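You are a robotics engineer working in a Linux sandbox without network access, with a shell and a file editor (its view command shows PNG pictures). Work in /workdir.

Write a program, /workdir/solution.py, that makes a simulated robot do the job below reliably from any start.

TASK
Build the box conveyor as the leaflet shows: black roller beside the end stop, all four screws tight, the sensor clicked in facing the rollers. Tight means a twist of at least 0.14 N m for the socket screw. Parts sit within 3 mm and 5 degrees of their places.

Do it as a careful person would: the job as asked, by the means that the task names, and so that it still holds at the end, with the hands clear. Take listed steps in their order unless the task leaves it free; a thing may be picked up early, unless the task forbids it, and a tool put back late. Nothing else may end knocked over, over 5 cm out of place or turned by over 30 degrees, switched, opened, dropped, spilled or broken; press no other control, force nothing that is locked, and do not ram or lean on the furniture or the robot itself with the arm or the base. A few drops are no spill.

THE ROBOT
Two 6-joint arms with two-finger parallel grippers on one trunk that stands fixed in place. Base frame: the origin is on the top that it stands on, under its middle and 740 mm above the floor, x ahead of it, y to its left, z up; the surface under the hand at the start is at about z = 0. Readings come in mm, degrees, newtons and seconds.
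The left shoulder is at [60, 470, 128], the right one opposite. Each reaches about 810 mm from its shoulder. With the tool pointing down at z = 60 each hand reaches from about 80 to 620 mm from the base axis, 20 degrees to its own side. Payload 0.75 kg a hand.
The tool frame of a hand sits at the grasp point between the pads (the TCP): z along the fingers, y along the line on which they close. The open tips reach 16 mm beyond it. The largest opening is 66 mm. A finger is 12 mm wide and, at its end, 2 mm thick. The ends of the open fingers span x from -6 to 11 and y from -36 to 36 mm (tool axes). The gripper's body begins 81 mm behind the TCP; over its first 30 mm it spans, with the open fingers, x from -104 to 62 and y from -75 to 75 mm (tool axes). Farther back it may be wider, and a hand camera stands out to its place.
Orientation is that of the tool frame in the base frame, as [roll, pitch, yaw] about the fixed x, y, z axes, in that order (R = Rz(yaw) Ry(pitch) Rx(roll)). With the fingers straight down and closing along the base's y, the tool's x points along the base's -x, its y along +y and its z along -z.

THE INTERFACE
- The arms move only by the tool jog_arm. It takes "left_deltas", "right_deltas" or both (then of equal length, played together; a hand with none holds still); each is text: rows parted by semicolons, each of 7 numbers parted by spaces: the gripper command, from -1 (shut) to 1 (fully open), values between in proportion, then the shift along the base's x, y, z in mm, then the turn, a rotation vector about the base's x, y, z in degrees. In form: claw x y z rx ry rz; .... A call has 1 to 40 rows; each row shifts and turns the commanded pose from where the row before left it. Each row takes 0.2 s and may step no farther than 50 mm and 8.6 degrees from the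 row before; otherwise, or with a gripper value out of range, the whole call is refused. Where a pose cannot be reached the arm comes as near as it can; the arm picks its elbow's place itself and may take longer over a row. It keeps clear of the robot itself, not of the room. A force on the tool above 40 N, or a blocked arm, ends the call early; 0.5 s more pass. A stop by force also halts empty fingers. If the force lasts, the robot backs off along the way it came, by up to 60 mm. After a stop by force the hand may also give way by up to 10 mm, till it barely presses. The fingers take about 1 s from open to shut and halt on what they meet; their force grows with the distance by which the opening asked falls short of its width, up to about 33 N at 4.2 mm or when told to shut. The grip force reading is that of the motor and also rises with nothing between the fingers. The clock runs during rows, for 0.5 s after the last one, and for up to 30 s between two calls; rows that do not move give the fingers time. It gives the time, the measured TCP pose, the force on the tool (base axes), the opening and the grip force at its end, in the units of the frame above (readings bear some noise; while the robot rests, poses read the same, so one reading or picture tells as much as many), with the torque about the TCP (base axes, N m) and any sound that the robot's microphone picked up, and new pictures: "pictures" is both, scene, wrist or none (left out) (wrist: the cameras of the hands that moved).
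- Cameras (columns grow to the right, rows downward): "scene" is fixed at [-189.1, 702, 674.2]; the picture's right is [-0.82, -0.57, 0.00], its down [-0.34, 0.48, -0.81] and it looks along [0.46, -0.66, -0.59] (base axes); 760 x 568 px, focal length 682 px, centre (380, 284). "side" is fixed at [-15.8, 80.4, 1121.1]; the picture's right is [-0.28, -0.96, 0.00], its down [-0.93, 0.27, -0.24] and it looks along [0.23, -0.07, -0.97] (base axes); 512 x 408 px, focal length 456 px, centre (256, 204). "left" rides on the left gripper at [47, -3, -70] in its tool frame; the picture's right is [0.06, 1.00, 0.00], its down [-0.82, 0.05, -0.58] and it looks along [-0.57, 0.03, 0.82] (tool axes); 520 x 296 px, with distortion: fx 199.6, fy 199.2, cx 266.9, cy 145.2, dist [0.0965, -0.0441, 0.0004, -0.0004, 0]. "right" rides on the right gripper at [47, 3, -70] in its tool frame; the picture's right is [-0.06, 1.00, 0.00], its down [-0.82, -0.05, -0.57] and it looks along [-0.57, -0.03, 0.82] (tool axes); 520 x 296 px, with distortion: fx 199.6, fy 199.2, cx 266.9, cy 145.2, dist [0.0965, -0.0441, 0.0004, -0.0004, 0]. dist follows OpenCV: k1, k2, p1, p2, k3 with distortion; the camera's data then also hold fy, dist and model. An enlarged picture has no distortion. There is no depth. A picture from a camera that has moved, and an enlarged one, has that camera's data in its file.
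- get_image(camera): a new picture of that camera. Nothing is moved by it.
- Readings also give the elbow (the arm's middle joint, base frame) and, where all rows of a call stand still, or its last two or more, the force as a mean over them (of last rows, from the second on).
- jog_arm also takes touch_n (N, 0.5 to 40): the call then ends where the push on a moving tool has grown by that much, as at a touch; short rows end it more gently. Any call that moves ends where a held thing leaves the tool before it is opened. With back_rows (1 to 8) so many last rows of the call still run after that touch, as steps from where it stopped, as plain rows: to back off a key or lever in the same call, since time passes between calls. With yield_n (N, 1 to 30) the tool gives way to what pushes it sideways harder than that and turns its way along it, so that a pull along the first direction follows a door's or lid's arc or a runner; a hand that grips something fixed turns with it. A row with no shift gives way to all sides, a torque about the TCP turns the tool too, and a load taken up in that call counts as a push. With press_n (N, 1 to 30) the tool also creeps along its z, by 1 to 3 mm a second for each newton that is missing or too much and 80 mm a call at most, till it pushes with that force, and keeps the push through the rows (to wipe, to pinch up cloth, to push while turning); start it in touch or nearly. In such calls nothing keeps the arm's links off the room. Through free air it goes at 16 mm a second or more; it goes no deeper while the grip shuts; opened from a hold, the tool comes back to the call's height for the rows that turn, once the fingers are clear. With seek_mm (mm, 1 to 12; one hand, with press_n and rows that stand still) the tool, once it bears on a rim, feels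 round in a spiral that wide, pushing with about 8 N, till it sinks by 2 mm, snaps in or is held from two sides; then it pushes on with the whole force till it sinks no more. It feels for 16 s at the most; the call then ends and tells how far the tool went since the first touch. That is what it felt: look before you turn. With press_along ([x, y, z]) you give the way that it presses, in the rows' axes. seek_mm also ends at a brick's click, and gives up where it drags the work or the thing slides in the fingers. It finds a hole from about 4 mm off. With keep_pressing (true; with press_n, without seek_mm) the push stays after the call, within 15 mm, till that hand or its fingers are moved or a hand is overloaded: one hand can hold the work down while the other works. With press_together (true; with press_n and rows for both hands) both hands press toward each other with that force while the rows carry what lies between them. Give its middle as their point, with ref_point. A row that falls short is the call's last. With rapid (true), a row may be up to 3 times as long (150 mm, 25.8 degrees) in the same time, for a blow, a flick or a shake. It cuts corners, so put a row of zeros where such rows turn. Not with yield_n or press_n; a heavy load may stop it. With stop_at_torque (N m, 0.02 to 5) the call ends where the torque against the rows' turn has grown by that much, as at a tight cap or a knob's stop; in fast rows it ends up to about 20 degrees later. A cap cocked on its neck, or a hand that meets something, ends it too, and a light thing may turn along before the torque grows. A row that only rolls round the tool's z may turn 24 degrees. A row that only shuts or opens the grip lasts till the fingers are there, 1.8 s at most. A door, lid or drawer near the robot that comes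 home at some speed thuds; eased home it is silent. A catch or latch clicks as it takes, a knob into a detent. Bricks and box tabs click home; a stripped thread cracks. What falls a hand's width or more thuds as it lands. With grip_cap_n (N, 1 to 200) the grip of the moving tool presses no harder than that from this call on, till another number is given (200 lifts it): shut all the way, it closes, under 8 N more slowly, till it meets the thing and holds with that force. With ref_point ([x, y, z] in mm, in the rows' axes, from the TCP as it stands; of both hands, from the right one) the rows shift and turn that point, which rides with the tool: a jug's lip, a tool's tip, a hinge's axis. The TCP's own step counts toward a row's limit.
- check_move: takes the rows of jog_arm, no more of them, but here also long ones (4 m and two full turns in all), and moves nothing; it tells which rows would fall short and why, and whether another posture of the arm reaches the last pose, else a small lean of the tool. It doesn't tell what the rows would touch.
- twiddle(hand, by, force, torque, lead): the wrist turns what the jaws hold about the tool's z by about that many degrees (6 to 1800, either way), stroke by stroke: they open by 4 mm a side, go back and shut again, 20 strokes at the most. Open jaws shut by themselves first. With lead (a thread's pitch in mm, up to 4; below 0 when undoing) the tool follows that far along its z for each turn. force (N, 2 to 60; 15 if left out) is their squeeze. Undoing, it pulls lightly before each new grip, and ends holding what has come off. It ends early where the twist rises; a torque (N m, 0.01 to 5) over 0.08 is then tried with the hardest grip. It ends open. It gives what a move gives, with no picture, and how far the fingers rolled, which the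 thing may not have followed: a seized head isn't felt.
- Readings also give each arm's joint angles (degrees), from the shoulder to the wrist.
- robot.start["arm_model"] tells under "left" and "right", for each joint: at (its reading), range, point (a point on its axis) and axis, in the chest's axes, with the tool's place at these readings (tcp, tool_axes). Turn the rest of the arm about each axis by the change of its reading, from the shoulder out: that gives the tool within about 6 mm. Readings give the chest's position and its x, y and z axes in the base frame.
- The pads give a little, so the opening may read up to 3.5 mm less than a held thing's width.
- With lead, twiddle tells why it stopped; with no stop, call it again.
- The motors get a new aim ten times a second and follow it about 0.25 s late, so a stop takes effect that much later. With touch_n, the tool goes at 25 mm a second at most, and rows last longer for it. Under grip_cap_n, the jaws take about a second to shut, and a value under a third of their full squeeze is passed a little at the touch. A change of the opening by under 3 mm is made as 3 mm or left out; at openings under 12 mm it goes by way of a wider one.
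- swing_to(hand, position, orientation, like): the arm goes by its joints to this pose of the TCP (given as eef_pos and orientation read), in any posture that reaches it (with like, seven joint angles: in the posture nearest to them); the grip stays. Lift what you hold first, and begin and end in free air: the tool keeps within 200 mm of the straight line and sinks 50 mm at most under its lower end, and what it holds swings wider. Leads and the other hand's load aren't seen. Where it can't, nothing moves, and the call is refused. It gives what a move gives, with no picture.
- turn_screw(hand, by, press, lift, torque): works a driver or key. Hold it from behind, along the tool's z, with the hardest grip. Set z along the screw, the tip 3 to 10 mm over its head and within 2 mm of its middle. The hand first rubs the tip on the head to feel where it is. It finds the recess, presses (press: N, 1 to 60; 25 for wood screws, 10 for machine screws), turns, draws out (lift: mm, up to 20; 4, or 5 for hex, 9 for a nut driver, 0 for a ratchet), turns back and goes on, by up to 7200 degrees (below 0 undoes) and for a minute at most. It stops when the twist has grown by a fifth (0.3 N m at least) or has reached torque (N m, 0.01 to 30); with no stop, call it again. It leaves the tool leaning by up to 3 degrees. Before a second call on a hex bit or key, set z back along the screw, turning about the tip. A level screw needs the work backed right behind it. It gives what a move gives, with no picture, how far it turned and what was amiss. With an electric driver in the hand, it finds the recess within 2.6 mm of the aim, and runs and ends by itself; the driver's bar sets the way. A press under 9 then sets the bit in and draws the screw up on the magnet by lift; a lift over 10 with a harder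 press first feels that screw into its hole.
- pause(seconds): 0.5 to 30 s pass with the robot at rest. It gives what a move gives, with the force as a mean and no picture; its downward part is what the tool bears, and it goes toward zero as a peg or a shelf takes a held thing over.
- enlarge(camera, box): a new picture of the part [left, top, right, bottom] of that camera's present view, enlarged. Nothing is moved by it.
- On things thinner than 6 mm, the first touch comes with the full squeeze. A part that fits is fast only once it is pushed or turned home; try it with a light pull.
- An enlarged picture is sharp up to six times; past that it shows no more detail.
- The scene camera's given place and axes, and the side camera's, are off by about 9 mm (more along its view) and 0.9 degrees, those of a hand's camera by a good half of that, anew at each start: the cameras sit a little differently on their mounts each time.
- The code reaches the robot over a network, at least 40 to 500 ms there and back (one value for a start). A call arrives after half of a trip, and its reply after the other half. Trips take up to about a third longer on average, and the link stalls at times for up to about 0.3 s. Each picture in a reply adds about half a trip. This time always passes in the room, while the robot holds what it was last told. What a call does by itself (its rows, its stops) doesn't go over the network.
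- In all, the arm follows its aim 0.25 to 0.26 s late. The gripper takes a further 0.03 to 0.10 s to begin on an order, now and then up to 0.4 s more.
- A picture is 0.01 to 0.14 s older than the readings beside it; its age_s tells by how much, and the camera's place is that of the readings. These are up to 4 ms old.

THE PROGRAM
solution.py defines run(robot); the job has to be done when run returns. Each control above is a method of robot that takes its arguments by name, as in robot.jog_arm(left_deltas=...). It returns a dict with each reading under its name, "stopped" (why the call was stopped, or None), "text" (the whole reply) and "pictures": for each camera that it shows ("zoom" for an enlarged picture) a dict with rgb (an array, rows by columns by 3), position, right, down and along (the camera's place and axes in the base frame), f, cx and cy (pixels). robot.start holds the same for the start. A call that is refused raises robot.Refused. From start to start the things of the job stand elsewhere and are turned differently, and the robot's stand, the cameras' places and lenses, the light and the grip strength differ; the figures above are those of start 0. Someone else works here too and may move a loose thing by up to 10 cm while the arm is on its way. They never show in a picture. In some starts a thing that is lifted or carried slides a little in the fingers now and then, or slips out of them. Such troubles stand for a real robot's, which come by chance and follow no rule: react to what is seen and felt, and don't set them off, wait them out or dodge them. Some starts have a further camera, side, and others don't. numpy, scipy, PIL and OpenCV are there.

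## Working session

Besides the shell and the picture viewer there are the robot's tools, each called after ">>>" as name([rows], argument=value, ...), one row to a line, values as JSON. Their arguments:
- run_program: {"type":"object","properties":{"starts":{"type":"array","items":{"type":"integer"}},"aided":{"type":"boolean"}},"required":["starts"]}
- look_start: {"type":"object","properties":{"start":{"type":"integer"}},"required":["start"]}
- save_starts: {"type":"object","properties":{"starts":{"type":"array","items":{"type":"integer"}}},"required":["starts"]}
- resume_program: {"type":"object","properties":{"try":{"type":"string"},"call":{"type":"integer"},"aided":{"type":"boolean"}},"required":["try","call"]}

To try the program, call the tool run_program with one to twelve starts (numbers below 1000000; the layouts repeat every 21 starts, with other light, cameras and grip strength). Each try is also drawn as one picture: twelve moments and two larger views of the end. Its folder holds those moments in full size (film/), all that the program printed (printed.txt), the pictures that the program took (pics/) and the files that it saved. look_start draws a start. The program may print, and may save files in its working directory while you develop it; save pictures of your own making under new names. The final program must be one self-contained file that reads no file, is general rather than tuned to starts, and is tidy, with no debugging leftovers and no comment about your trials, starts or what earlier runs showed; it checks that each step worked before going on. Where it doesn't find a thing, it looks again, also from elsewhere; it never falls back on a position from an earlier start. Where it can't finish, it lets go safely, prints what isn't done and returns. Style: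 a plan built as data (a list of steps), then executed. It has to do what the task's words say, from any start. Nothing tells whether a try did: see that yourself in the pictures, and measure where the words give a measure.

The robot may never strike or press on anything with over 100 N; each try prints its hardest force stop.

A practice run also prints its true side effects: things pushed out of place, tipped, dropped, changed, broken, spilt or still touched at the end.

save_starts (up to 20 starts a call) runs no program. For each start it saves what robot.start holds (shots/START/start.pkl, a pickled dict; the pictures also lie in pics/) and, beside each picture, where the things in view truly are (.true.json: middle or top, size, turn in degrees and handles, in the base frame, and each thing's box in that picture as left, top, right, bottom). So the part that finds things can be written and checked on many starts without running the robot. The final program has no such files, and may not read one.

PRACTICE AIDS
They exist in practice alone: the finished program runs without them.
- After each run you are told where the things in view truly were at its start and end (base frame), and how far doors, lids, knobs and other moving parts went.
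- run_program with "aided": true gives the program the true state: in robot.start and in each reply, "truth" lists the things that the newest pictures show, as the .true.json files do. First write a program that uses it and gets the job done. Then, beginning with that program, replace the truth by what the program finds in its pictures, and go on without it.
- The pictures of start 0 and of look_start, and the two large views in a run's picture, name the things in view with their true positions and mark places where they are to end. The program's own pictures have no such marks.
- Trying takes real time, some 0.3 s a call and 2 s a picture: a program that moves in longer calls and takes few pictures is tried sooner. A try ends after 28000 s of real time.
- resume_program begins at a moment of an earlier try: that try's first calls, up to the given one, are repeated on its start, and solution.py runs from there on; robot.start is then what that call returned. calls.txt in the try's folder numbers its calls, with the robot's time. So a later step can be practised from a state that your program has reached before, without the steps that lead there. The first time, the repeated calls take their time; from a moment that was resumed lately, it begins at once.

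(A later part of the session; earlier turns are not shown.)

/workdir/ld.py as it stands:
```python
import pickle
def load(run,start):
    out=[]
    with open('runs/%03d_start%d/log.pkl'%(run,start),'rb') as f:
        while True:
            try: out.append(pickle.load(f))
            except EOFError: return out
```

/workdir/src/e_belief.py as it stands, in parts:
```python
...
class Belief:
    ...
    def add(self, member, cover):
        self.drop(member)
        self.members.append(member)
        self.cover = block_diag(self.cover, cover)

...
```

>>> run_program(starts=[1,2,6,7,8], aided=true)

```text
start 1: the program ran to its end; ended at 1904 s after 1389 calls; force stops 0; side effects: none; picture: runs/026_start1/film.png
truly, at the start (base frame, mm): steel roller middle [323.0, 443.0, 17.0], turned 148.0 degrees; steel roller middle [280.0, 334.0, 22.0], turned -90.0 degrees; steel roller middle [280.0, 286.0, 22.0], turned -90.0 degrees; steel roller middle [285.0, 193.0, 20.0], turned 155.0 degrees; steel roller middle [475.0, 322.0, 22.0], turned -87.0 degrees; steel roller middle [478.0, 274.0, 22.0], turned -87.0 degrees; brake roller middle [481.0, 226.0, 22.0], turned -87.0 degrees; guide rail middle [442.0, -11.0, 19.0], turned -82.0 degrees; guide rail middle [501.0, -3.0, 19.0], turned -82.0 degrees; end stop middle [492.0, -327.0, 16.0], turned -88.0 degrees; socket screw middle [128.0, -182.0, 18.0], turned -57.0 degrees; socket screw middle [149.0, -214.0, 18.0], turned -57.0 degrees; socket screw middle [170.0, -246.0, 18.0], turned -57.0 degrees; socket screw middle [258.0, -409.0, 5.0], turned -92.0 degrees; box sensor middle [346.0, -405.0, 11.0], turned 22.0 degrees; roller rest middle [280.0, 310.0, 14.0], turned -90.0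 degrees
truly, at the end (base frame, mm): steel roller middle [303.0, -65.0, 40.0], turned 90.0 degrees; steel roller middle [303.0, 35.0, 40.0], turned -90.0 degrees; steel roller middle [303.0, -15.0, 40.0], turned 90.0 degrees; steel roller middle [302.0, -115.0, 40.0], turned -90.0 degrees; steel roller middle [304.0, 85.0, 40.0], turned -90.0 degrees; steel roller middle [303.0, 135.0, 40.0], turned -90.0 degrees; brake roller middle [304.0, -165.0, 40.0], turned 90.0 degrees; guide rail middle [234.0, -15.0, 57.0], turned -90.0 degrees; guide rail middle [372.0, -15.0, 57.0], turned -90.0 degrees; end stop middle [303.0, -205.0, 56.0], turned 90.0 degrees; socket screw middle [372.0, 110.0, 58.0], turned -52.0 degrees; socket screw middle [234.0, 110.0, 58.0], turned -114.0 degrees; socket screw middle [372.0, -140.0, 58.0], turned 135.0 degrees; socket screw middle [234.0, -140.0, 58.0], turned 116.0 degrees; box sensor middle [346.0, -405.0, 11.0], turned 22.0 degrees; hex driver middle [214.0, -313.0, 65.0], turned -57.0 degrees
90 60 45 39 42 39 39 32 86 41 76 53 181 78 365 109 175 47 162 49 87FAIL

start 2: the program ran to its end; ended at 1539 s after 1006 calls; force stops 0; side effects: none; picture: runs/026_start2/film.png
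truly, at the start (base frame, mm): steel roller middle [442.0, 415.0, 14.0], turned -109.0 degrees; steel roller middle [216.0, 295.0, 22.0], turned -84.0 degrees; steel roller middle [221.0, 247.0, 22.0], turned -84.0 degrees; steel roller middle [226.0, 200.0, 22.0], turned -84.0 degrees; steel roller middle [462.0, 302.0, 22.0], turned -110.0 degrees; steel roller middle [445.0, 257.0, 22.0], turned -110.0 degrees; brake roller middle [429.0, 212.0, 22.0], turned -110.0 degrees; guide rail middle [449.0, -28.0, 19.0], turned -98.0 degrees; guide rail middle [521.0, -34.0, 19.0], turned -92.0 degrees; end stop middle [469.0, -256.0, 16.0], turned -86.0 degrees; socket screw middle [310.0, -387.0, 18.0], turned -102.0 degrees; socket screw middle [302.0, -424.0, 18.0], turned -102.0 degrees; socket screw middle [199.0, -409.0, 5.0], turned 126.0 degrees; socket screw middle [213.0, -556.0, 5.0], turned 161.0 degrees; box sensor middle [479.0, -429.0, 11.0], turned 168.0 degrees; roller rest middle [218.0, 271.0, 14.0], turned -84.0 degrees
truly, at the end (base frame, mm): steel roller middle [304.0, -165.0, 40.0], turned 90.0 degrees; steel roller middle [302.0, 35.0, 40.0], turned 90.0 degrees; steel roller middle [303.0, 85.0, 40.0], turned 90.0 degrees; steel roller middle [304.0, -65.0, 40.0], turned 90.0 degrees; steel roller middle [303.0, -115.0, 40.0], turned -90.0 degrees; steel roller middle [302.0, -15.0, 40.0], turned -90.0 degrees; brake roller middle [303.0, -215.0, 40.0], turned -90.0 degrees; guide rail middle [372.0, -65.0, 57.0], turned -90.0 degrees; guide rail middle [234.0, -65.0, 57.0], turned -90.0 degrees; end stop middle [469.0, -256.0, 16.0], turned -86.0 degrees; socket screw middle [372.0, -190.0, 58.0], turned 32.0 degrees; socket screw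 middle [372.0, 60.0, 58.0], turned -96.0 degrees; socket screw middle [199.0, -409.0, 5.0], turned 126.0 degrees; socket screw middle [213.0, -556.0, 5.0], turned 161.0 degrees; box sensor middle [479.0, -429.0, 11.0], turned 168.0 degrees; hex driver middle [277.0, -539.0, 65.0], turned -102.0 degrees
90 0 64 50 39 43 40 43 71 34 36 65 152 34 157 613FAIL

start 6: the program ran to its end; ended at 1108 s after 656 calls; force stops 0; side effects: none; picture: runs/026_start6/film.png
truly, at the start (base frame, mm): steel roller middle [220.0, 376.0, 17.0], turned 140.0 degrees; steel roller middle [179.0, 274.0, 22.0], turned -86.0 degrees; steel roller middle [182.0, 226.0, 22.0], turned -86.0 degrees; steel roller middle [186.0, 179.0, 22.0], turned -86.0 degrees; steel roller middle [446.0, 285.0, 22.0], turned -99.0 degrees; steel roller middle [439.0, 238.0, 22.0], turned -99.0 degrees; brake roller middle [432.0, 190.0, 22.0], turned -99.0 degrees; guide rail middle [407.0, -30.0, 19.0], turned -96.0 degrees; guide rail middle [466.0, -36.0, 19.0], turned -96.0 degrees; end stop middle [341.0, -329.0, 16.0], turned -78.0 degrees; socket screw middle [244.0, -301.0, 5.0], turned -121.0 degrees; socket screw middle [235.0, -338.0, 10.0], turned 76.0 degrees; socket screw middle [215.0, -441.0, 18.0], turned -80.0 degrees; socket screw middle [222.0, -478.0, 18.0], turned -80.0 degrees; box sensor middle [418.0, -455.0, 11.0], turned -21.0 degrees; rail rest middle [436.0, -33.0, 6.0], turned -96.0 degrees
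truly, at the end (base frame, mm): steel roller middle [252.0, -115.0, 40.0], turned -90.0 degrees; steel roller middle [252.0, -15.0, 40.0], turned -90.0 degrees; steel roller middle [253.0, -65.0, 40.0], turned 90.0 degrees; steel roller middle [252.0, -165.0, 40.0], turned -90.0 degrees; steel roller middle [254.0, 35.0, 40.0], turned 90.0 degrees; steel roller middle [254.0, 85.0, 40.0], turned -90.0 degrees; brake roller middle [252.0, -215.0, 40.0], turned 90.0 degrees; guide rail middle [322.0, -65.0, 57.0], turned -90.0 degrees; guide rail middle [184.0, -65.0, 57.0], turned -90.0 degrees; end stop middle [341.0, -329.0, 16.0], turned -78.0 degrees; socket screw middle [244.0, -301.0, 5.0], turned -121.0 degrees; socket screw middle [236.0, -342.0, 5.0], turned -46.0 degrees; socket screw middle [205.0, -443.0, 18.0], turned -83.0 degrees; socket screw middle [208.0, -480.0, 18.0], turned -70.0 degrees; box sensor middle [418.0, -455.0, 11.0], turned -21.0 degrees; hex driver middle [215.0, -522.0, 65.0], turned -83.0 degrees
95 0 67 57 41 35 41 46 75 88 37 522FAIL

start 7: the program ran to its end; ended at 1542 s after 1121 calls; force stops 0; side effects: none; picture: runs/026_start7/film.png
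truly, at the start (base frame, mm): steel roller middle [356.0, 462.0, 14.0], turned 16.0 degrees; steel roller middle [225.0, 355.0, 22.0], turned -106.0 degrees; steel roller middle [211.0, 309.0, 22.0], turned -106.0 degrees; steel roller middle [198.0, 263.0, 22.0], turned -106.0 degrees; steel roller middle [417.0, 341.0, 22.0], turned -91.0 degrees; steel roller middle [416.0, 293.0, 22.0], turned -91.0 degrees; brake roller middle [429.0, 225.0, 20.0], turned 60.0 degrees; guide rail middle [181.0, 31.0, 7.0], turned 79.0 degrees; guide rail middle [521.0, -32.0, 19.0], turned -90.0 degrees; end stop middle [405.0, -281.0, 16.0], turned -129.0 degrees; socket screw middle [170.0, -229.0, 18.0], turned -81.0 degrees; socket screw middle [176.0, -266.0, 18.0], turned -81.0 degrees; socket screw middle [182.0, -304.0, 18.0], turned -81.0 degrees; socket screw middle [323.0, -483.0, 5.0], turned 60.0 degrees; box sensor middle [400.0, -359.0, 11.0], turned 122.0 degrees; roller rest middle [416.0, 293.0, 14.0], turned -91.0 degrees
truly, at the end (base frame, mm): steel roller middle [303.0, -115.0, 40.0], turned -90.0 degrees; steel roller middle [303.0, 135.0, 40.0], turned -90.0 degrees; steel roller middle [303.0, 85.0, 40.0], turned -90.0 degrees; steel roller middle [304.0, 35.0, 40.0], turned -90.0 degrees; steel roller middle [303.0, -65.0, 40.0], turned -90.0 degrees; steel roller middle [302.0, -15.0, 40.0], turned 90.0 degrees; brake roller middle [303.0, -165.0, 40.0], turned 90.0 degrees; guide rail middle [372.0, -15.0, 57.0], turned -90.0 degrees; guide rail middle [234.0, -15.0, 57.0], turned -90.0 degrees; end stop middle [405.0, -281.0, 16.0], turned -129.0 degrees; socket screw middle [372.0, -140.0, 58.0], turned 128.0 degrees; socket screw middle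 [176.0, -266.0, 18.0], turned -81.0 degrees; socket screw middle [120.0, 47.0, 5.0], turned 50.0 degrees; socket screw middle [323.0, -483.0, 5.0], turned 60.0 degrees; box sensor middle [400.0, -359.0, 11.0], turned 122.0 degrees; hex driver middle [196.0, -383.0, 65.0], turned -81.0 degrees
96 0 121 56 49 40 44 37 78 45 41 43 750 138FAIL

start 8: the program ran to its end; ended at 1734 s after 1313 calls; force stops 0; side effects: none; picture: runs/026_start8/film.png
truly, at the start (base frame, mm): steel roller middle [299.0, 509.0, 14.0], turned -70.0 degrees; steel roller middle [267.0, 362.0, 22.0], turned -112.0 degrees; steel roller middle [249.0, 318.0, 22.0], turned -112.0 degrees; steel roller middle [231.0, 273.0, 22.0], turned -112.0 degrees; steel roller middle [466.0, 417.0, 18.0], turned -129.0 degrees; steel roller middle [509.0, 339.0, 22.0], turned -73.0 degrees; brake roller middle [523.0, 293.0, 22.0], turned -73.0 degrees; guide rail middle [435.0, 64.0, 19.0], turned -91.0 degrees; guide rail middle [495.0, 62.0, 19.0], turned -91.0 degrees; end stop middle [414.0, -254.0, 16.0], turned -70.0 degrees; socket screw middle [211.0, -222.0, 18.0], turned -95.0 degrees; socket screw middle [207.0, -260.0, 18.0], turned -95.0 degrees; socket screw middle [258.0, -458.0, 5.0], turned 140.0 degrees; socket screw middle [200.0, -336.0, 18.0], turned -95.0 degrees; box sensor middle [492.0, -324.0, 11.0], turned -74.0 degrees; roller rest middle [258.0, 340.0, 14.0], turned -112.0 degrees
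truly, at the end (base frame, mm): steel roller middle [302.0, -65.0, 40.0], turned -90.0 degrees; steel roller middle [303.0, 185.0, 40.0], turned 90.0 degrees; steel roller middle [303.0, 135.0, 40.0], turned -90.0 degrees; steel roller middle [304.0, 85.0, 40.0], turned 90.0 degrees; steel roller middle [302.0, -15.0, 40.0], turned -90.0 degrees; steel roller middle [303.0, 35.0, 40.0], turned 90.0 degrees; brake roller middle [302.0, -115.0, 40.0], turned -90.0 degrees; guide rail middle [234.0, 35.0, 57.0], turned -90.0 degrees; guide rail middle [372.0, 35.0, 57.0], turned 90.0 degrees; end stop middle [303.0, -155.0, 56.0], turned -90.0 degrees; socket screw middle [372.0, -90.0, 58.0], turned 28.0 degrees; socket screw middle [372.0, 160.0, 58.0], turned 15.0 degrees; socket screw middle [234.0, 160.0, 58.0], turned -76.0 degrees; socket screw middle [234.0, -90.0, 58.0], turned 78.0 degrees; box sensor middle [150.0, -50.0, 20.0], turned 127.0 degrees; roller rest middle [258.0, 341.0, 14.0], turned -112.0 degrees
92 0 89 43 36 37 34 31 44 147 76 43 173 44 205 47 192 94 184 36 78FAIL
```

```bash
cd /workdir; cat nt.sh; for s in 1 2 6 7 8; do echo "== $s"; grep '!!' runs/026_start$s/notes.txt | cut -d' ' -f4- | uniq -c | cut -c1-150; done
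```

```text
#!/bin/bash
# nt.sh RUN START STEP [m]
f=$(printf 'runs/%03d_start%d/notes.txt' $1 $2)
awk -v s=$3 '/ STEP /{on=($4==s)} on' $f | { if [ -z "$4" ]; then grep -v '   move\|search\|   open'; else grep -v search; fi; } | cut -c1-${W:-170}
== 1
      1 seat rail 2: the left arm was stopped: stopped in row 6 (left hand): the held thing left the tool; the commanded pose is now the measured one
      1 set screw 2: the screw is not where it was
      2 tighten screw 2: the left arm was stopped: stopped in row 2 (left hand): the held thing left the tool; the commanded pose is now the measured 
      1 tighten screw 2: the left arm was stopped: stopped in row 1 (left hand): the held thing left the tool; the commanded pose is now the measured 
      1 tighten screw 2: the left arm was stopped: stopped in row 2 (left hand): the held thing left the tool; the commanded pose is now the measured 
      1 tighten screw 2: the left arm was stopped: stopped in row 1 (left hand): the held thing left the tool; the commanded pose is now the measured 
      1 tighten screw 2: the left arm was stopped: stopped in row 2 (left hand): the held thing left the tool; the commanded pose is now the measured 
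      1 tighten screw 2: the left arm was stopped: stopped in row 1 (left hand): the held thing left the tool; the commanded pose is now the measured 
      1 tighten screw 2: the left arm was stopped: stopped in row 2 (left hand): the held thing left the tool; the commanded pose is now the measured 
      2 set the sensor: row 4 steps farther than a row can; nothing moved
      1 set the sensor: row 3 steps farther than a row can; nothing moved
      1 set the sensor: row 5 steps farther than a row can; nothing moved
      2 set the sensor: row 4 steps farther than a row can; nothing moved
      2 set the sensor: row 3 steps farther than a row can; nothing moved
      2 set the sensor: row 4 steps farther than a row can; nothing moved
      1 set the sensor: row 3 steps farther than a row can; nothing moved
      9 set the sensor: row 4 steps farther than a row can; nothing moved
== 2
      1 set screw 1: the screw is not where it was
     20 set screw 3: the fingers missed the screw
== 6
      1 seat rail 1: the fingers missed the rail
      5 set screw 1: the fingers missed the screw
      1 set screw 1: the screw is not where it was
      2 set screw 1: the fingers missed the screw
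      1 set screw 1: the screw is not where it was
      8 set screw 1: the fingers missed the screw
== 7
      1 seat steel roller 1: the left arm was stopped: stopped in row 6 (left hand): the held thing left the tool; the commanded pose is now the measu
      2 tighten screw 1: the right arm was stopped: stopped in row 3 (right hand): the held thing left the tool; the commanded pose is now the measure
      1 tighten screw 1: the right arm was stopped: stopped in row 1 (right hand): the held thing left the tool; the commanded pose is now the measure
      3 tighten screw 1: the right arm was stopped: stopped in row 3 (right hand): the held thing left the tool; the commanded pose is now the measure
      1 tighten screw 1: the right arm was stopped: stopped in row 1 (right hand): the held thing left the tool; the commanded pose is now the measure
      2 tighten screw 1: the right arm was stopped: stopped in row 3 (right hand): the held thing left the tool; the commanded pose is now the measure
      1 set screw 2: the screw is not where it was
     17 set screw 2: row 13 steps farther than a row can; nothing moved
== 8
      1 seat rail 1: the rail is not where it was
      1 seat rail 2: the left arm was stopped: stopped in row 7 (left hand): the held thing left the tool; the commanded pose is now the measured one
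      1 tighten screw 2: the left arm was stopped: stopped in row 2 (left hand): the held thing left the tool; the commanded pose is now the measured 
      1 tighten screw 3: the right arm was stopped: stopped in row 2 (right hand): the held thing left the tool; the commanded pose is now the measure
      1 set the sensor: row 6 steps farther than a row can; nothing moved
     17 set the sensor: row 2 steps farther than a row can; nothing moved
```

```bash
cd /workdir && W=200 ./nt.sh 26 1 20 | head -24; echo; W=200 ./nt.sh 26 8 20 | head -40
```

```text
1349 1817s STEP 20 set the sensor
1349 1817s  plan right sensor 342.9 -406.2 12.7 cost 4 tilt 32 hold 2 0 10 -98 -98 45 open 39 spot 379 -391 20
1351 1822s REFUSED jog_arm row 4 steps farther than a row can; nothing moved
1351 1822s !! set the sensor: row 4 steps farther than a row can; nothing moved
1351 1822s  plan right sensor 342.9 -406.2 12.7 cost 4 tilt 32 hold 2 0 10 -98 -98 45 open 39 spot 395 -394 20
1353 1826s REFUSED jog_arm row 4 steps farther than a row can; nothing moved
1353 1826s !! set the sensor: row 4 steps farther than a row can; nothing moved
1353 1826s  plan right sensor 342.9 -406.2 12.7 cost 4 tilt 32 hold 2 0 10 -98 -98 45 open 39 spot 387 -367 20
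1355 1830s REFUSED jog_arm row 3 steps farther than a row can; nothing moved
1355 1830s !! set the sensor: row 3 steps farther than a row can; nothing moved
1355 1830s  plan right sensor 342.9 -406.2 12.7 cost 4 tilt 32 hold 11 0 18 -98 -98 45 open 39 spot 360 -321 20
1357 1835s REFUSED jog_arm row 5 steps farther than a row can; nothing moved
1357 1835s !! set the sensor: row 5 steps farther than a row can; nothing moved
1357 1835s  plan right sensor 342.9 -406.2 12.7 cost 4 tilt 32 hold 2 0 10 -98 -98 45 open 39 spot 319 -301 20
1359 1839s REFUSED jog_arm row 4 steps farther than a row can; nothing moved
1359 1839s !! set the sensor: row 4 steps farther than a row can; nothing moved
1359 1839s  plan right sensor 342.9 -406.2 12.7 cost 4 tilt 32 hold 2 0 10 -98 -98 45 open 39 spot 448 -416 20
1361 1844s REFUSED jog_arm row 4 steps farther than a row can; nothing moved
1361 1844s !! set the sensor: row 4 steps farther than a row can; nothing moved
1361 1844s  plan right sensor 342.9 -406.2 12.7 cost 4 tilt 32 hold 2 0 10 -98 -98 45 open 39 spot 475 -377 20
1363 1848s REFUSED jog_arm row 3 steps farther than a row can; nothing moved
1363 1848s !! set the sensor: row 3 steps farther than a row can; nothing moved
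1363 1848s  plan right sensor 342.9 -406.2 12.7 cost 4 tilt 32 hold 2 0 10 -98 -98 45 open 39 spot 383 -372 20
1365 1852s REFUSED jog_arm row 3 steps farther than a row can; nothing moved

1249 1655s STEP 20 set the sensor
1249 1655s  plan right sensor 495.2 -316.5 12.7 cost 9 tilt 32 hold -7 -0 18 -98 98 -45 open 39 spot 146 -51 20
1253 1665s   confirm True sensor 498.1 -315.0 12.8 err 6.1 9.0 1.8 fits sen:0.80/243/1.0
1256 1669s   confirm True sensor 498.9 -315.5 12.7 err 6.9 8.5 1.7 fits sen:0.71/266/1.0
1265 1680s   measure False tool 486.2 -318.2 72.7 hold -3.7 0.1 15.7 -98.3 99.1 -45.1 err 5.3 8.3 3.5 S 398.5 16.0 q 19 107 -7 23 13 0.74/292 fra:0.00/0/1.0
1268 1694s   measure True tool 137.4 -57.2 77.6 hold -5.0 0.2 16.5 -98.1 98.7 -44.1 err -3.5 0.3 -0.2 S 398.5 16.1 q 20 114 -73 44 -62 0.76/292 fra:0.84/232/1.0
1275 1706s   confirm True sensor 146.8 -49.9 19.8 err -3.2 0.1 -0.2 fits sen:0.87/251/1.0
1275 1706s  plan left sensor 146.8 -49.9 19.8 cost 1 tilt 19 hold -0 -0 16 116 116 21 open 39 spot False
1277 1710s REFUSED jog_arm row 6 steps farther than a row can; nothing moved
1277 1710s !! set the sensor: row 6 steps farther than a row can; nothing moved
1278 1712s  plan left sensor 146.8 -49.9 19.8 cost 1 tilt 19 hold -0 -0 16 116 116 21 open 39 spot False
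1280 1713s REFUSED jog_arm row 2 steps farther than a row can; nothing moved
1280 1713s !! set the sensor: row 2 steps farther than a row can; nothing moved
1281 1714s  plan left sensor 146.8 -49.9 19.8 cost 1 tilt 19 hold -0 -0 16 116 116 21 open 39 spot False
1283 1715s REFUSED jog_arm row 2 steps farther than a row can; nothing moved
1283 1715s !! set the sensor: row 2 steps farther than a row can; nothing moved
1283 1715s  plan left sensor 146.8 -49.9 19.8 cost 1 tilt 19 hold -0 -0 16 116 116 21 open 39 spot False
1285 1717s REFUSED jog_arm row 2 steps farther than a row can; nothing moved
1285 1717s !! set the sensor: row 2 steps farther than a row can; nothing moved
1285 1717s  plan left sensor 146.8 -49.9 19.8 cost 1 tilt 19 hold -0 -0 16 116 116 21 open 39 spot False
1287 1718s REFUSED jog_arm row 2 steps farther than a row can; nothing moved
1287 1718s !! set the sensor: row 2 steps farther than a row can; nothing moved
1287 1718s  plan left sensor 146.8 -49.9 19.8 cost 1 tilt 19 hold -0 -0 16 116 116 21 open 39 spot False
1289 1719s REFUSED jog_arm row 2 steps farther than a row can; nothing moved
1289 1719s !! set the sensor: row 2 steps farther than a row can; nothing moved
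1289 1719s  plan left sensor 146.8 -49.9 19.8 cost 1 tilt 19 hold -0 -0 16 116 116 21 open 39 spot False
1291 1720s REFUSED jog_arm row 2 steps farther than a row can; nothing moved
1291 1720s !! set the sensor: row 2 steps farther than a row can; nothing moved
1291 1720s  plan left sensor 146.8 -49.9 19.8 cost 1 tilt 19 hold -0 -0 16 116 116 21 open 39 spot False
1293 1721s REFUSED jog_arm row 2 steps farther than a row can; nothing moved
1293 1721s !! set the sensor: row 2 steps farther than a row can; nothing moved
1293 1721s  plan left sensor 146.8 -49.9 19.8 cost 1 tilt 19 hold -0 -0 16 116 116 21 open 39 spot False
1295 1722s REFUSED jog_arm row 2 steps farther than a row can; nothing moved
1295 1722s !! set the sensor: row 2 steps farther than a row can; nothing moved
1295 1722s  plan left sensor 146.8 -49.9 19.8 cost 1 tilt 19 hold -0 -0 16 116 116 21 open 39 spot False
1297 1724s REFUSED jog_arm row 2 steps farther than a row can; nothing moved
1297 1724s !! set the sensor: row 2 steps farther than a row can; nothing moved
1297 1724s  plan left sensor 146.8 -49.9 19.8 cost 1 tilt 19 hold -0 -0 16 116 116 21 open 39 spot False
1299 1725s REFUSED jog_arm row 2 steps farther than a row can; nothing moved
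1299 1725s !! set the sensor: row 2 steps farther than a row can; nothing moved
```

```bash
cd /workdir && W=170 ./nt.sh 26 7 12 m | head -75
```

```text
433 653s STEP 12 tighten screw 1
434 655s    open r 21 gap 21.0
435 661s    move r tool 378.6 -135.3 106.1 miss -0.4 1.2 0.8 F 14 16 -0 
437 661s   gauge 4.30 truth [372.0, -140.0, 63.0, 0] fits fra:0.78/717/1.0 scr:0.43/146/1.0 scr:0.78/148/1.0 scr:0.78/148/1.0 scr:0.45/149/1.0
438 664s    move r tool 379.8 -136.6 91.5 miss 0.8 -0.2 -0.7 F 1 2 6 
439 665s    move r tool 379.1 -136.0 93.6 miss 0.1 0.4 1.3 F 13 13 -0 
440 666s    move r tool 378.1 -136.0 90.1 miss -0.9 0.4 -2.1 F 0 -1 4 
441 667s    move r tool 378.8 -136.6 80.7 miss -0.1 -0.1 3.3 F 6 6 17 
442 669s    move r tool 378.8 -137.0 97.8 miss -0.0 -0.5 1.1 F 0 0 -9 
444 669s   gauge 4.82 truth [372.0, -140.0, 63.0, 0] fits fra:0.78/662/1.0 scr:0.42/158/1.0 scr:0.67/153/1.0 scr:0.75/157/1.0 scr:0.39/166/1.0
445 671s    move r tool 378.4 -135.8 92.4 miss 0.4 0.7 -1.0 F 2 1 6 
446 672s    move r tool 378.1 -135.5 91.6 miss 0.1 1.0 -1.8 F 6 7 -6 
447 673s    move r tool 378.8 -136.8 94.2 miss 0.8 -0.2 0.7 F 14 14 -1 
448 674s    move r tool 376.1 -136.9 86.6 miss -1.8 -0.3 -0.7 F -2 -2 3 
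450 676s    open r 0 gap 11.8
452 681s   stroke 5.82 z 5.90 7.60 0.07 0.05
453 683s    open r 21 gap 20.7
454 684s    move r tool 376.3 -134.9 102.4 miss -0.4 0.5 0.3 F 0 0 -9 
457 688s   gauge 1.99 truth [372.0, -140.0, 62.0, 0] fits fra:0.79/727/1.0 scr:0.61/104/1.0 scr:0.62/101/1.0 scr:0.73/145/1.0 scr:0.42/153/1.0
458 690s    move r tool 378.2 -136.8 88.3 miss 0.2 -0.2 -2.2 F 1 2 6 
459 691s    move r tool 378.3 -137.4 90.3 miss 0.3 -0.8 -0.3 F 10 12 -3 
460 692s    move r tool 378.1 -137.0 90.5 miss 0.1 -0.4 -0.1 F -10 -12 -2 
461 694s    move r tool 377.0 -136.1 81.7 miss -1.0 0.5 -2.7 F -3 -3 4 
463 696s    open r 0 gap 11.8
465 701s   stroke 2.99 z 1.70 1.60 0.04 0.01
466 702s    open r 21 gap 20.8
467 704s    move r tool 379.4 -135.6 97.5 miss -0.0 1.2 1.3 F 1 0 -9 
470 707s   gauge 2.36 truth [372.0, -140.0, 61.0, 0] fits fra:0.78/696/1.0 scr:0.77/151/1.0 scr:0.77/151/1.0 scr:0.77/151/1.0 scr:0.46/155/1.0
471 709s    move r tool 377.4 -136.9 90.1 miss -0.5 -0.3 -1.5 F 2 1 5 
472 710s    move r tool 377.1 -136.6 90.9 miss -0.8 -0.0 -0.8 F 9 9 -4 
473 712s    move r tool 377.0 -136.8 91.7 miss -1.0 -0.2 0.0 F -3 -2 2 
474 713s    move r tool 377.7 -137.4 84.2 miss -0.3 -0.8 -1.4 F 1 2 5 
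476 715s    open r 0 gap 12.2
478 720s   stroke 3.36 z 2.40 4.50 0.04 0.09
479 721s    open r 21 gap 21.6
480 722s    move r tool 377.7 -135.0 98.4 miss -0.0 0.6 -0.8 F 0 1 -8 
483 726s   gauge 1.19 truth [372.0, -140.0, 60.0, 0] fits fra:0.79/704/1.0 scr:0.74/104/1.0 scr:0.77/148/1.0 scr:0.42/159/1.0 scr:0.45/158/1.0
484 728s    move r tool 377.4 -136.8 90.0 miss -0.6 -0.2 -0.9 F 2 1 6 
485 729s    move r tool 376.5 -136.5 89.9 miss -1.4 0.1 -0.9 F -4 -6 1 
486 730s    move r tool 377.5 -135.7 93.2 miss -0.5 0.9 2.2 F 12 15 0 
487 732s    move r tool 377.8 -137.4 84.8 miss -0.2 -0.9 -0.1 F 1 2 5 
489 734s    open r 0 gap 12.0
501 748s   stroke 2.00 z 4.00 4.40 0.09 0.12 0.02 0.09 0.09 0.05 0.03 -0.03 -0.01 0.10 0.04 -0.02
502 749s    open r 21 gap 20.7
503 750s    move r tool 378.9 -134.7 98.3 miss 0.3 0.9 -0.7 F -0 2 -9 
506 754s   gauge 0.53 truth [372.0, -140.0, 59.0, 0] fits fra:0.79/702/1.0 scr:0.78/148/1.0 scr:0.78/148/1.0 scr:0.45/151/1.0 scr:0.43/159/1.0
507 756s    move r tool 377.7 -137.8 89.5 miss -0.3 -1.2 -0.2 F 2 1 5 
508 757s    move r tool 377.6 -135.6 89.2 miss -0.4 1.0 -0.5 F -12 -13 -2 
509 759s    move r tool 379.4 -137.5 89.6 miss 1.4 -0.9 -0.2 F 12 15 1 
510 760s    move r tool 375.7 -136.9 81.9 miss -2.2 -0.4 -1.7 F -2 -3 2 
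512 762s    open r 0 gap 11.8
524 776s   stroke 2.00 z 0.70 3.40 0.14 0.11 0.11 0.08 0.09 0.05 -0.00 0.00 0.04 0.03 0.20 0.15
525 777s    open r 21 gap 21.0
526 778s    move r tool 374.7 -136.3 99.6 miss -1.1 -0.4 1.8 F 1 0 -9 
529 782s   gauge -1.08 truth [372.0, -140.0, 58.0, 0] fits fra:0.79/701/1.0 scr:0.72/104/1.0 scr:0.46/155/1.0 scr:0.52/152/1.0 scr:0.45/153/1.0
530 784s    move r tool 376.8 -137.4 88.2 miss 0.3 -0.6 -1.8 F -0 0 5 
531 785s    move r tool 377.8 -136.8 91.1 miss 1.3 0.0 1.1 F 1 1 -9 
532 786s    move r tool 377.2 -137.0 90.9 miss 0.6 -0.2 0.9 F 11 13 -2 
533 788s    move r tool 376.1 -136.3 81.8 miss -0.5 0.5 -2.2 F 3 1 5 
535 790s    open r 0 gap 12.2
544 802s   stroke 1.40 z 1.10 2.30 0.07 0.19 0.10 0.14 0.22 0.24 0.23 0.12 0.16
545 803s    open r 21 gap 21.0
546 804s    move r tool 376.5 -134.0 96.7 miss 1.0 1.2 -0.3 F 0 1 -8 
549 806s   gauge -0.85 truth [372.0, -140.0, 58.0, 0] fits fra:0.79/690/1.0 scr:0.69/98/1.0 scr:0.41/145/1.0 scr:0.43/137/1.0 scr:0.41/138/1.0
550 808s    move r tool 378.1 -135.8 90.3 miss 1.6 1.0 0.2 F 1 2 6 
551 809s    move r tool 376.6 -136.7 90.4 miss 0.1 0.1 0.3 F 14 13 1 
552 811s    move r tool 375.3 -135.9 82.9 miss -1.2 0.9 -1.2 F -0 -0 4 
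554 813s    open r 0 gap 12.2
562 824s !! tighten screw 1: the right arm was stopped: stopped in row 3 (right hand): the held thing left the tool; the commanded pose is now the measured one
563 825s    open r 26 gap 25.9
564 827s    move r tool 367.7 -128.1 126.5 miss -0.8 -0.4 -3.1 F 2 1 -8 
565 828s    open r 21 gap 21.0
566 831s    move r tool 379.7 -135.8 104.2 miss 0.7 0.6 -1.0 F 2 2 6 
568 831s   gauge -0.61 truth [372.0, -140.0, 58.0, 0] fits fra:0.79/694/1.0 scr:0.75/109/1.0 scr:0.42/157/1.0 scr:0.47/148/1.0 scr:0.41/157/1.0
569 833s    move r tool 380.8 -134.9 91.3 miss 1.9 1.5 -0.9 F 1 1 6 
```

```bash
cd /workdir && W=170 ./nt.sh 26 2 15 m | head -34;  W=170 ./nt.sh 26 6 11 | grep -v "^.*STEP" | head -40
```

```text
699 925s STEP 15 set screw 3
699 925s  plan right screw 201.8 -410.3 5.9 cost 9 tilt 0 hold 12 0 13 -0 -99 -0 open 28 spot 227 -350 6
700 931s    open r 28 gap 27.8
701 936s    move l tool 300.6 408.4 226.1 miss 0.5 -1.5 1.0 F 12 -5 4 
702 941s    move r tool 200.9 -420.3 67.4 miss 3.6 1.0 3.9 F 12 5 2 
704 941s   confirm True screw 201.8 -410.0 5.4 err 2.8 -1.0 0.4 fits scr:0.66/170/0.9
705 943s    move r tool 200.5 -420.5 66.9 miss 3.2 1.1 26.4 F -9 -4 3 
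707 943s   confirm True screw 201.4 -410.8 4.9 err 2.4 -1.8 -0.1 fits scr:0.66/169/0.9
708 946s    move r tool 205.8 -419.3 65.3 miss 8.9 3.4 39.9 F -3 2 10 
709 948s    move r tool 205.6 -419.2 66.4 miss 8.7 3.5 40.9 F -2 0 8 
710 949s    move r tool 205.0 -419.5 68.2 miss 8.1 3.3 42.8 F -2 -0 10 
711 951s    move r tool 206.4 -418.2 65.1 miss 9.4 4.6 47.7 F -2 1 10 
712 953s    move r tool 206.0 -417.2 64.0 miss 8.9 5.6 46.6 F 1 0 9 
713 954s    open r 0 gap 0.0
714 956s    open r 28 gap 28.2
715 957s    move r tool 215.9 -412.1 154.9 miss 10.2 5.2 47.2 F 4 -0 -10 
715 957s !! set screw 3: the fingers missed the screw
715 957s  plan right screw 201.4 -410.8 4.9 cost 13 tilt 0 hold 12 0 13 -0 -99 -0 open 28 spot 104 -187 6
716 962s    open r 28 gap 28.2
717 965s    move r tool 204.7 -419.3 106.0 miss 7.7 3.1 43.8 F 10 6 4 
719 965s   confirm True screw 201.3 -410.9 4.6 err 2.3 -1.9 -0.4 fits scr:0.71/141/1.0
720 968s    move r tool 206.0 -418.8 87.8 miss 9.2 4.2 48.3 F -3 1 9 
722 968s   confirm True screw 200.9 -411.1 4.3 err 1.9 -2.1 -0.7 fits scr:0.69/154/0.9
723 971s    move r tool 203.8 -420.5 73.2 miss 7.2 2.9 48.2 F -2 -4 9 
724 973s    move r tool 205.3 -420.3 73.6 miss 8.7 3.1 48.7 F -1 -0 9 
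725 974s    move r tool 204.0 -419.5 72.4 miss 7.4 3.9 47.5 F -2 1 10 
726 976s    move r tool 205.5 -419.2 68.2 miss 8.9 4.2 51.3 F -1 -3 10 
727 978s    move r tool 205.4 -419.6 69.9 miss 8.8 3.9 53.0 F -3 1 9 
728 980s    open r 0 gap 0.0
729 981s    open r 28 gap 28.2
730 983s    move r tool 216.1 -415.2 166.4 miss 10.8 4.8 52.7 F 4 -2 -10 
730 983s !! set screw 3: the fingers missed the screw
730 983s  plan right screw 216.0 -557.2 5.9 cost 13 tilt 10 hold -8 0 15 0 99 0 open 28 spot 413 -430 6
731 988s    open r 28 gap 28.2
384 586s  plan right screw 222.0 -442.3 16.8 cost 2 tilt 4 hold 2 0 23 -0 -180 -0 open 28 spot False
388 595s   confirm True screw 222.8 -442.0 16.9 err 7.8 -1.0 -1.1 fits scr:0.86/131/0.9
391 598s   confirm True screw 222.7 -441.9 17.2 err 7.7 -0.9 -0.8 fits scr:0.84/151/0.9
399 610s !! set screw 1: the fingers missed the screw
399 610s  plan right screw 222.7 -441.9 17.2 cost 5 tilt 2 hold 2 0 23 -0 -180 -0 open 28 spot False
403 615s   confirm True screw 222.4 -442.2 17.1 err 7.4 -1.2 -0.9 fits scr:0.79/121/1.0
406 618s   confirm True screw 222.4 -442.1 17.0 err 7.4 -1.1 -1.0 fits scr:0.83/137/1.0
414 631s !! set screw 1: the fingers missed the screw
414 631s  plan right screw 222.4 -442.1 17.0 cost 8 tilt 2 hold 2 0 23 -0 -180 -0 open 28 spot False
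418 638s   confirm True screw 222.7 -442.1 16.9 err 7.7 -1.1 -1.1 fits scr:0.78/123/1.0
421 640s   confirm True screw 222.7 -442.0 17.0 err 7.7 -1.0 -1.0 fits scr:0.82/140/1.0
429 654s !! set screw 1: the fingers missed the screw
430 655s  plan right screw 228.8 -480.9 15.4 cost 10 tilt 34 hold 7 0 21 -0 -148 -0 open 28 spot False
435 669s   confirm True screw 228.3 -482.0 14.7 err 6.3 -4.0 -3.3 fits scr:0.69/63/1.0
438 672s   confirm True screw 228.8 -481.7 13.8 err 6.8 -3.7 -4.2 fits scr:0.65/137/1.0
438 672s  plan right screw 222.8 -442.0 17.0 cost 11 tilt 2 hold 2 0 23 -0 -180 -0 open 28 spot False
443 690s   confirm True screw 221.0 -441.5 14.3 err 6.0 -0.5 -3.7 fits scr:0.80/119/1.0
443 690s  plan right screw 221.0 -441.5 14.3 cost 12 tilt 2 hold 2 0 23 -0 -180 -0 open 28 spot False
447 698s   confirm True screw 222.9 -441.1 15.7 err 7.9 -0.1 -2.3 fits scr:0.84/122/0.9
450 701s   confirm True screw 222.9 -441.6 16.2 err 7.9 -0.6 -1.8 fits scr:0.84/138/0.9
458 714s !! set screw 1: the fingers missed the screw
459 716s  plan right screw 228.6 -481.6 13.7 cost 13 tilt 25 hold -3 0 21 0 148 0 open 28 spot False
463 721s   confirm True screw 229.4 -478.9 14.6 err 7.4 -0.9 -3.4 fits scr:0.79/118/1.0
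466 724s   confirm True screw 229.3 -478.8 15.0 err 7.3 -0.8 -3.0 fits scr:0.80/133/1.0
474 736s !! set screw 1: the fingers missed the screw
475 738s  plan right screw 229.3 -478.8 15.0 cost 12 tilt 28 hold 7 0 21 -0 -148 -0 open 28 spot False
479 748s   confirm False screw 229.3 -478.8 15.0 err 21.3 1.2 -3.0 fits scr:0.51/122/0.0
479 748s !! set screw 1: the screw is not where it was
487 769s  plan right screw 215.2 -481.5 16.8 cost 8 tilt 19 hold 5 0 22 -0 -160 -0 open 28 spot False
491 782s   confirm True screw 215.4 -481.6 17.1 err 7.4 -1.6 -0.9 fits scr:0.77/123/1.0
494 786s   confirm True screw 215.4 -481.4 17.6 err 7.4 -1.4 -0.4 fits scr:0.76/142/1.0
502 800s !! set screw 1: the fingers missed the screw
502 800s  plan right screw 215.4 -481.4 17.6 cost 12 tilt 20 hold 5 0 22 -0 -160 -0 open 28 spot False
506 808s   confirm True screw 215.2 -481.4 17.6 err 7.2 -1.4 -0.4 fits scr:0.78/112/1.0
509 811s   confirm True screw 215.4 -481.4 17.7 err 7.4 -1.4 -0.3 fits scr:0.78/126/1.0
517 827s !! set screw 1: the fingers missed the screw
517 827s  plan right screw 223.0 -441.7 16.1 cost 14 tilt 1 hold 2 0 23 -0 -180 -0 open 28 spot False
522 840s   confirm False screw 223.0 -441.7 16.1 err 18.0 1.3 -1.9 fits scr:0.31/114/0.0
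522 840s !! set screw 1: the screw is not where it was
529 858s  plan right screw 210.8 -445.6 16.7 cost 2 tilt 9 hold 2 0 23 -0 -180 -0 open 28 spot False
```

```bash
cd /workdir && cat > tx.py <<'E'
from ld import load
import sys
L=load(int(sys.argv[1]),int(sys.argv[2])); side=sys.argv[3]
for i in map(int,sys.argv[4:]):
    n,k,r=L[i]
    print(i,r.get(side+'_eef_pos'),r.get(side+'_orientation'),r.get(side+'_joint angles'),r.get(side+'_finger_gap'),[l[:260] for l in r.get('text','').split('\n') if not l.startswith(("left_", "right_", "chest", "t:"))])
E
python3 tx.py 26 2 right 702 705 708 712; W=170 ./nt.sh 26 6 11 m | sed -n 2,16p; python3 tx.py 26 6 right 389 392 395 396; python3 -c "
from ld import load
m=load(26,2)[0][2]['arm_model']['right']
for k,v in m.items(): print(k,v)"
```

```text
702 [195.6, -416.9, 66.9] [-178.1, -1.5, 68.3] [18.0, -33.5, 0.0, 152.3, 2.7, 61.6, 128.4] 27.8 ["right hand out of reach, approached as far as the arm can: row 21 (row 21: the arm would meet the robot's body; short by 6.0 mm and 3.0 degrees)", "right joints allow a turn about the tool's z of: [40.0, 0.0]"]
705 [195.3, -417.1, 65.2] [-177.8, -1.4, 70.0] [18.0, -33.0, 0.0, 152.4, 2.8, 61.4, 126.6] 27.8 ["right hand out of reach, approached as far as the arm can: row 2 (row 2: the arm would meet the robot's body; short by 6.0 mm and 1.0 degrees)", "right joints allow a turn about the tool's z of: [50.0, -50.0]"]
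708 [200.7, -416.0, 62.6] [-178.2, -1.6, 71.6] [17.9, -31.5, 0.0, 152.1, 2.7, 59.9, 124.9] 27.8 ["right hand out of reach, approached as far as the arm can: row 5 (row 5: the arm would meet the robot's body; short by 10.0 mm and 2.0 degrees)", "right joints allow a turn about the tool's z of: [50.0, 0.0]"]
712 [200.8, -414.0, 61.3] [-178.0, -1.4, 73.3] [18.6, -30.8, 0.0, 152.0, 2.7, 59.7, 123.8] 27.8 ["right joints allow a turn about the tool's z of: [50.0, 0.0]"]
384 586s  plan right screw 222.0 -442.3 16.8 cost 2 tilt 4 hold 2 0 23 -0 -180 -0 open 28 spot False
385 590s    open r 28 gap 27.9
386 595s    move r tool 224.7 -444.4 85.5 miss 0.5 -0.6 0.7 F 12 4 -0 
388 595s   confirm True screw 222.8 -442.0 16.9 err 7.8 -1.0 -1.1 fits scr:0.86/131/0.9
389 598s    move r tool 221.2 -440.1 63.1 miss 0.9 -0.6 0.8 F 11 -0 2 
391 598s   confirm True screw 222.7 -441.9 17.2 err 7.7 -0.9 -0.8 fits scr:0.84/151/0.9
392 600s    move r tool 220.4 -440.2 51.8 miss -0.3 -0.4 3.7 F 1 -2 8 
393 602s    move r tool 220.0 -440.1 51.4 miss -0.7 -0.3 3.3 F 7 0 2 
394 603s    move r tool 218.5 -441.2 50.9 miss -2.2 -1.2 2.9 F 1 1 -1 
395 604s    move r tool 215.2 -442.3 50.9 miss -5.7 -1.8 10.9 F 6 0 -6 
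396 605s    move r tool 213.7 -442.2 54.2 miss -7.3 -1.6 14.2 F 2 -2 2 
397 606s    open r 0 gap 0.0
398 608s    open r 28 gap 28.1
399 610s    move r tool 210.2 -442.0 116.5 miss -3.6 -1.1 17.3 F 2 -2 -10 
399 610s !! set screw 1: the fingers missed the screw
389 [212.2, -436.5, 63.2] [-179.5, 0.7, -54.7] [11.4, -30.9, 0.0, 151.5, 0.9, 59.2, -114.4] 27.9 ["right joints allow a turn about the tool's z of: [290.0, -60.0]"]
392 [211.4, -437.0, 51.9] [-180.0, 0.4, -54.8] [11.8, -29.0, 0.0, 153.0, 0.5, 56.1, -113.8] 27.9 ["right hand out of reach, approached as far as the arm can: row 3 (row 3: the arm would meet the robot's body; short by 4.0 mm and 0.0 degrees)", "right joints allow a turn about the tool's z of: [290.0, -60.0]"]
395 [206.2, -438.8, 51.2] [178.7, 1.1, -54.4] [11.5, -29.0, 0.0, 153.1, 0.5, 57.5, -114.4] 27.9 ["right hand out of reach, approached as far as the arm can: row 2 (row 2: the arm would meet the robot's body; short by 10.0 mm and 0.0 degrees)", "right joints allow a turn about the tool's z of: [50.0, -60.0]"]
396 [204.6, -438.6, 54.5] [178.6, 1.1, -54.5] [11.8, -29.8, 0.0, 152.9, 0.4, 58.6, -114.0] 27.9 ["right joints allow a turn about the tool's z of: [50.0, -60.0]"]
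at [52.56, 22.82, 0.0, 51.18, 0.07, 106.71, 52.49]
range [[-175.0, 175.0], [-104.0, 70.0], [0.0, 0.0], [2.0, 178.0], [-175.0, 175.0], [-105.0, 126.0], [-175.0, 175.0]]
point [[60.0, -470.0, -48.0], [60.0, -470.0, 0.0], [60.0, -470.0, 0.0], [164.1, -334.0, 253.5], [281.0, -181.4, 308.6], [339.4, -105.1, 336.2], [338.5, -106.0, 231.4]]
axis [[0.0, 0.0, 1.0], [-0.794, 0.6079, 0.0], [0.0, 0.0, 0.0], [-0.794, 0.6079, 0.0], [0.5843, 0.7633, 0.2757], [-0.7942, 0.6076, 0.0012], [-0.0085, -0.0092, -0.9999]]
slides [False, False, False, False, False, False, False]
tcp [337.8, -106.9, 136.4]
tool_axes [[-1.0, -0.0008, 0.0077], [-0.0009, 1.0, -0.0092], [-0.0077, -0.0092, -0.9999]]
```

```bash
cd /workdir && cat > q9.py <<'E'
from ld import load
import re,glob,collections,numpy as np
C=collections.defaultdict(list); mx=[]
for d in sorted(glob.glob('runs/01[5-9]_*')+glob.glob('runs/02*_*')):
    n,s=map(int,re.findall(r'\d+',d))
    try: L=load(n,s)
    except Exception: continue
    for i,(nm,k,r) in enumerate(L):
        if nm!='jog_arm' or 'text' not in r: continue
        side='left' if 'left_deltas' in k else 'right'
        m=[l for l in r['text'].split('\n') if 'out of reach' in l or 'short by' in l]
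        q=r[side+'_joint angles']
        if m: C[re.sub(r'[\d.]+','#',re.findall(r'\(row \d+: (.*?);',m[0])[0])].append((n,s,i,side[0],[round(v) for v in q[:2]+q[3:]],[round(v) for v in r[side+'_eef_pos']],max(map(float,re.findall(r'short by ([\d.]+)',m[0])))))
        else: mx.append((q[3],n,s,i,q[1],q[5]))
for k,v in C.items():
    print(k,len(v)); seen=set()
    for x in v:
        key=(x[0],x[1],x[2]//25)
        if key not in seen and len(seen)<16: print('  ',x)
        seen.add(key)
print(sorted(mx)[-6:])
E
python3 q9.py
```

```text
joint # at its end (# is at the shoulder) 44
   (18, 10, 170, 'r', [53, 30, 75, -3, 75, -175], [366, -86, 81], 1.0)
   (18, 10, 175, 'r', [53, 30, 75, -4, 75, -175], [368, -84, 81], 1.0)
   (18, 10, 203, 'r', [53, 30, 75, -3, 75, -175], [366, -86, 81], 1.0)
   (18, 10, 260, 'r', [54, 29, 77, -1, 74, -175], [351, -79, 78], 1.0)
   (18, 10, 275, 'r', [54, 29, 77, -4, 76, -174], [354, -89, 80], 2.0)
   (18, 10, 311, 'r', [56, 29, 77, -5, 73, -175], [349, -75, 78], 3.0)
   (18, 10, 329, 'r', [57, 30, 78, -6, 73, -175], [341, -74, 69], 6.0)
   (19, 10, 112, 'r', [53, 31, 74, -3, 76, -175], [367, -86, 78], 2.0)
   (19, 10, 125, 'r', [53, 29, 78, -7, 66, -175], [383, -75, 79], 6.0)
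   (24, 10, 31, 'l', [41, 39, 50, 35, 125, 55], [318, 122, 196], 4.0)
   (26, 8, 341, 'l', [84, 22, 56, 3, 124, 14], [93, 84, 259], 7.0)
the arm is stretched 18
   (19, 10, 138, 'r', [53, 60, 17, -3, 119, -21], [386, -57, 101], 4.0)
   (19, 10, 152, 'r', [64, 60, 14, -37, 113, -68], [398, -31, 147], 11.0)
   (19, 10, 175, 'r', [65, 62, 13, -44, 109, -77], [412, -20, 142], 10.0)
the arm would meet the robot's body 11
   (26, 2, 702, 'r', [18, -34, 152, 3, 62, 128], [196, -417, 67], 6.0)
   (26, 6, 392, 'r', [12, -29, 153, 0, 56, -114], [211, -437, 52], 4.0)
   (26, 6, 492, 'r', [25, -36, 153, -18, 70, 144], [194, -471, 80], 12.0)
   (26, 6, 652, 'r', [24, -36, 152, -18, 72, 145], [193, -475, 87], 5.0)
[(153.4, 26, 6, 413, -30.2, 58.1), (153.4, 26, 6, 427, -29.6, 58.0), (153.4, 26, 6, 428, -29.4, 57.8), (153.7, 17, 10, 617, -4.6, 64.6), (154.2, 17, 10, 618, -3.3, 62.8), (154.3, 17, 10, 619, -3.0, 62.7)]
```

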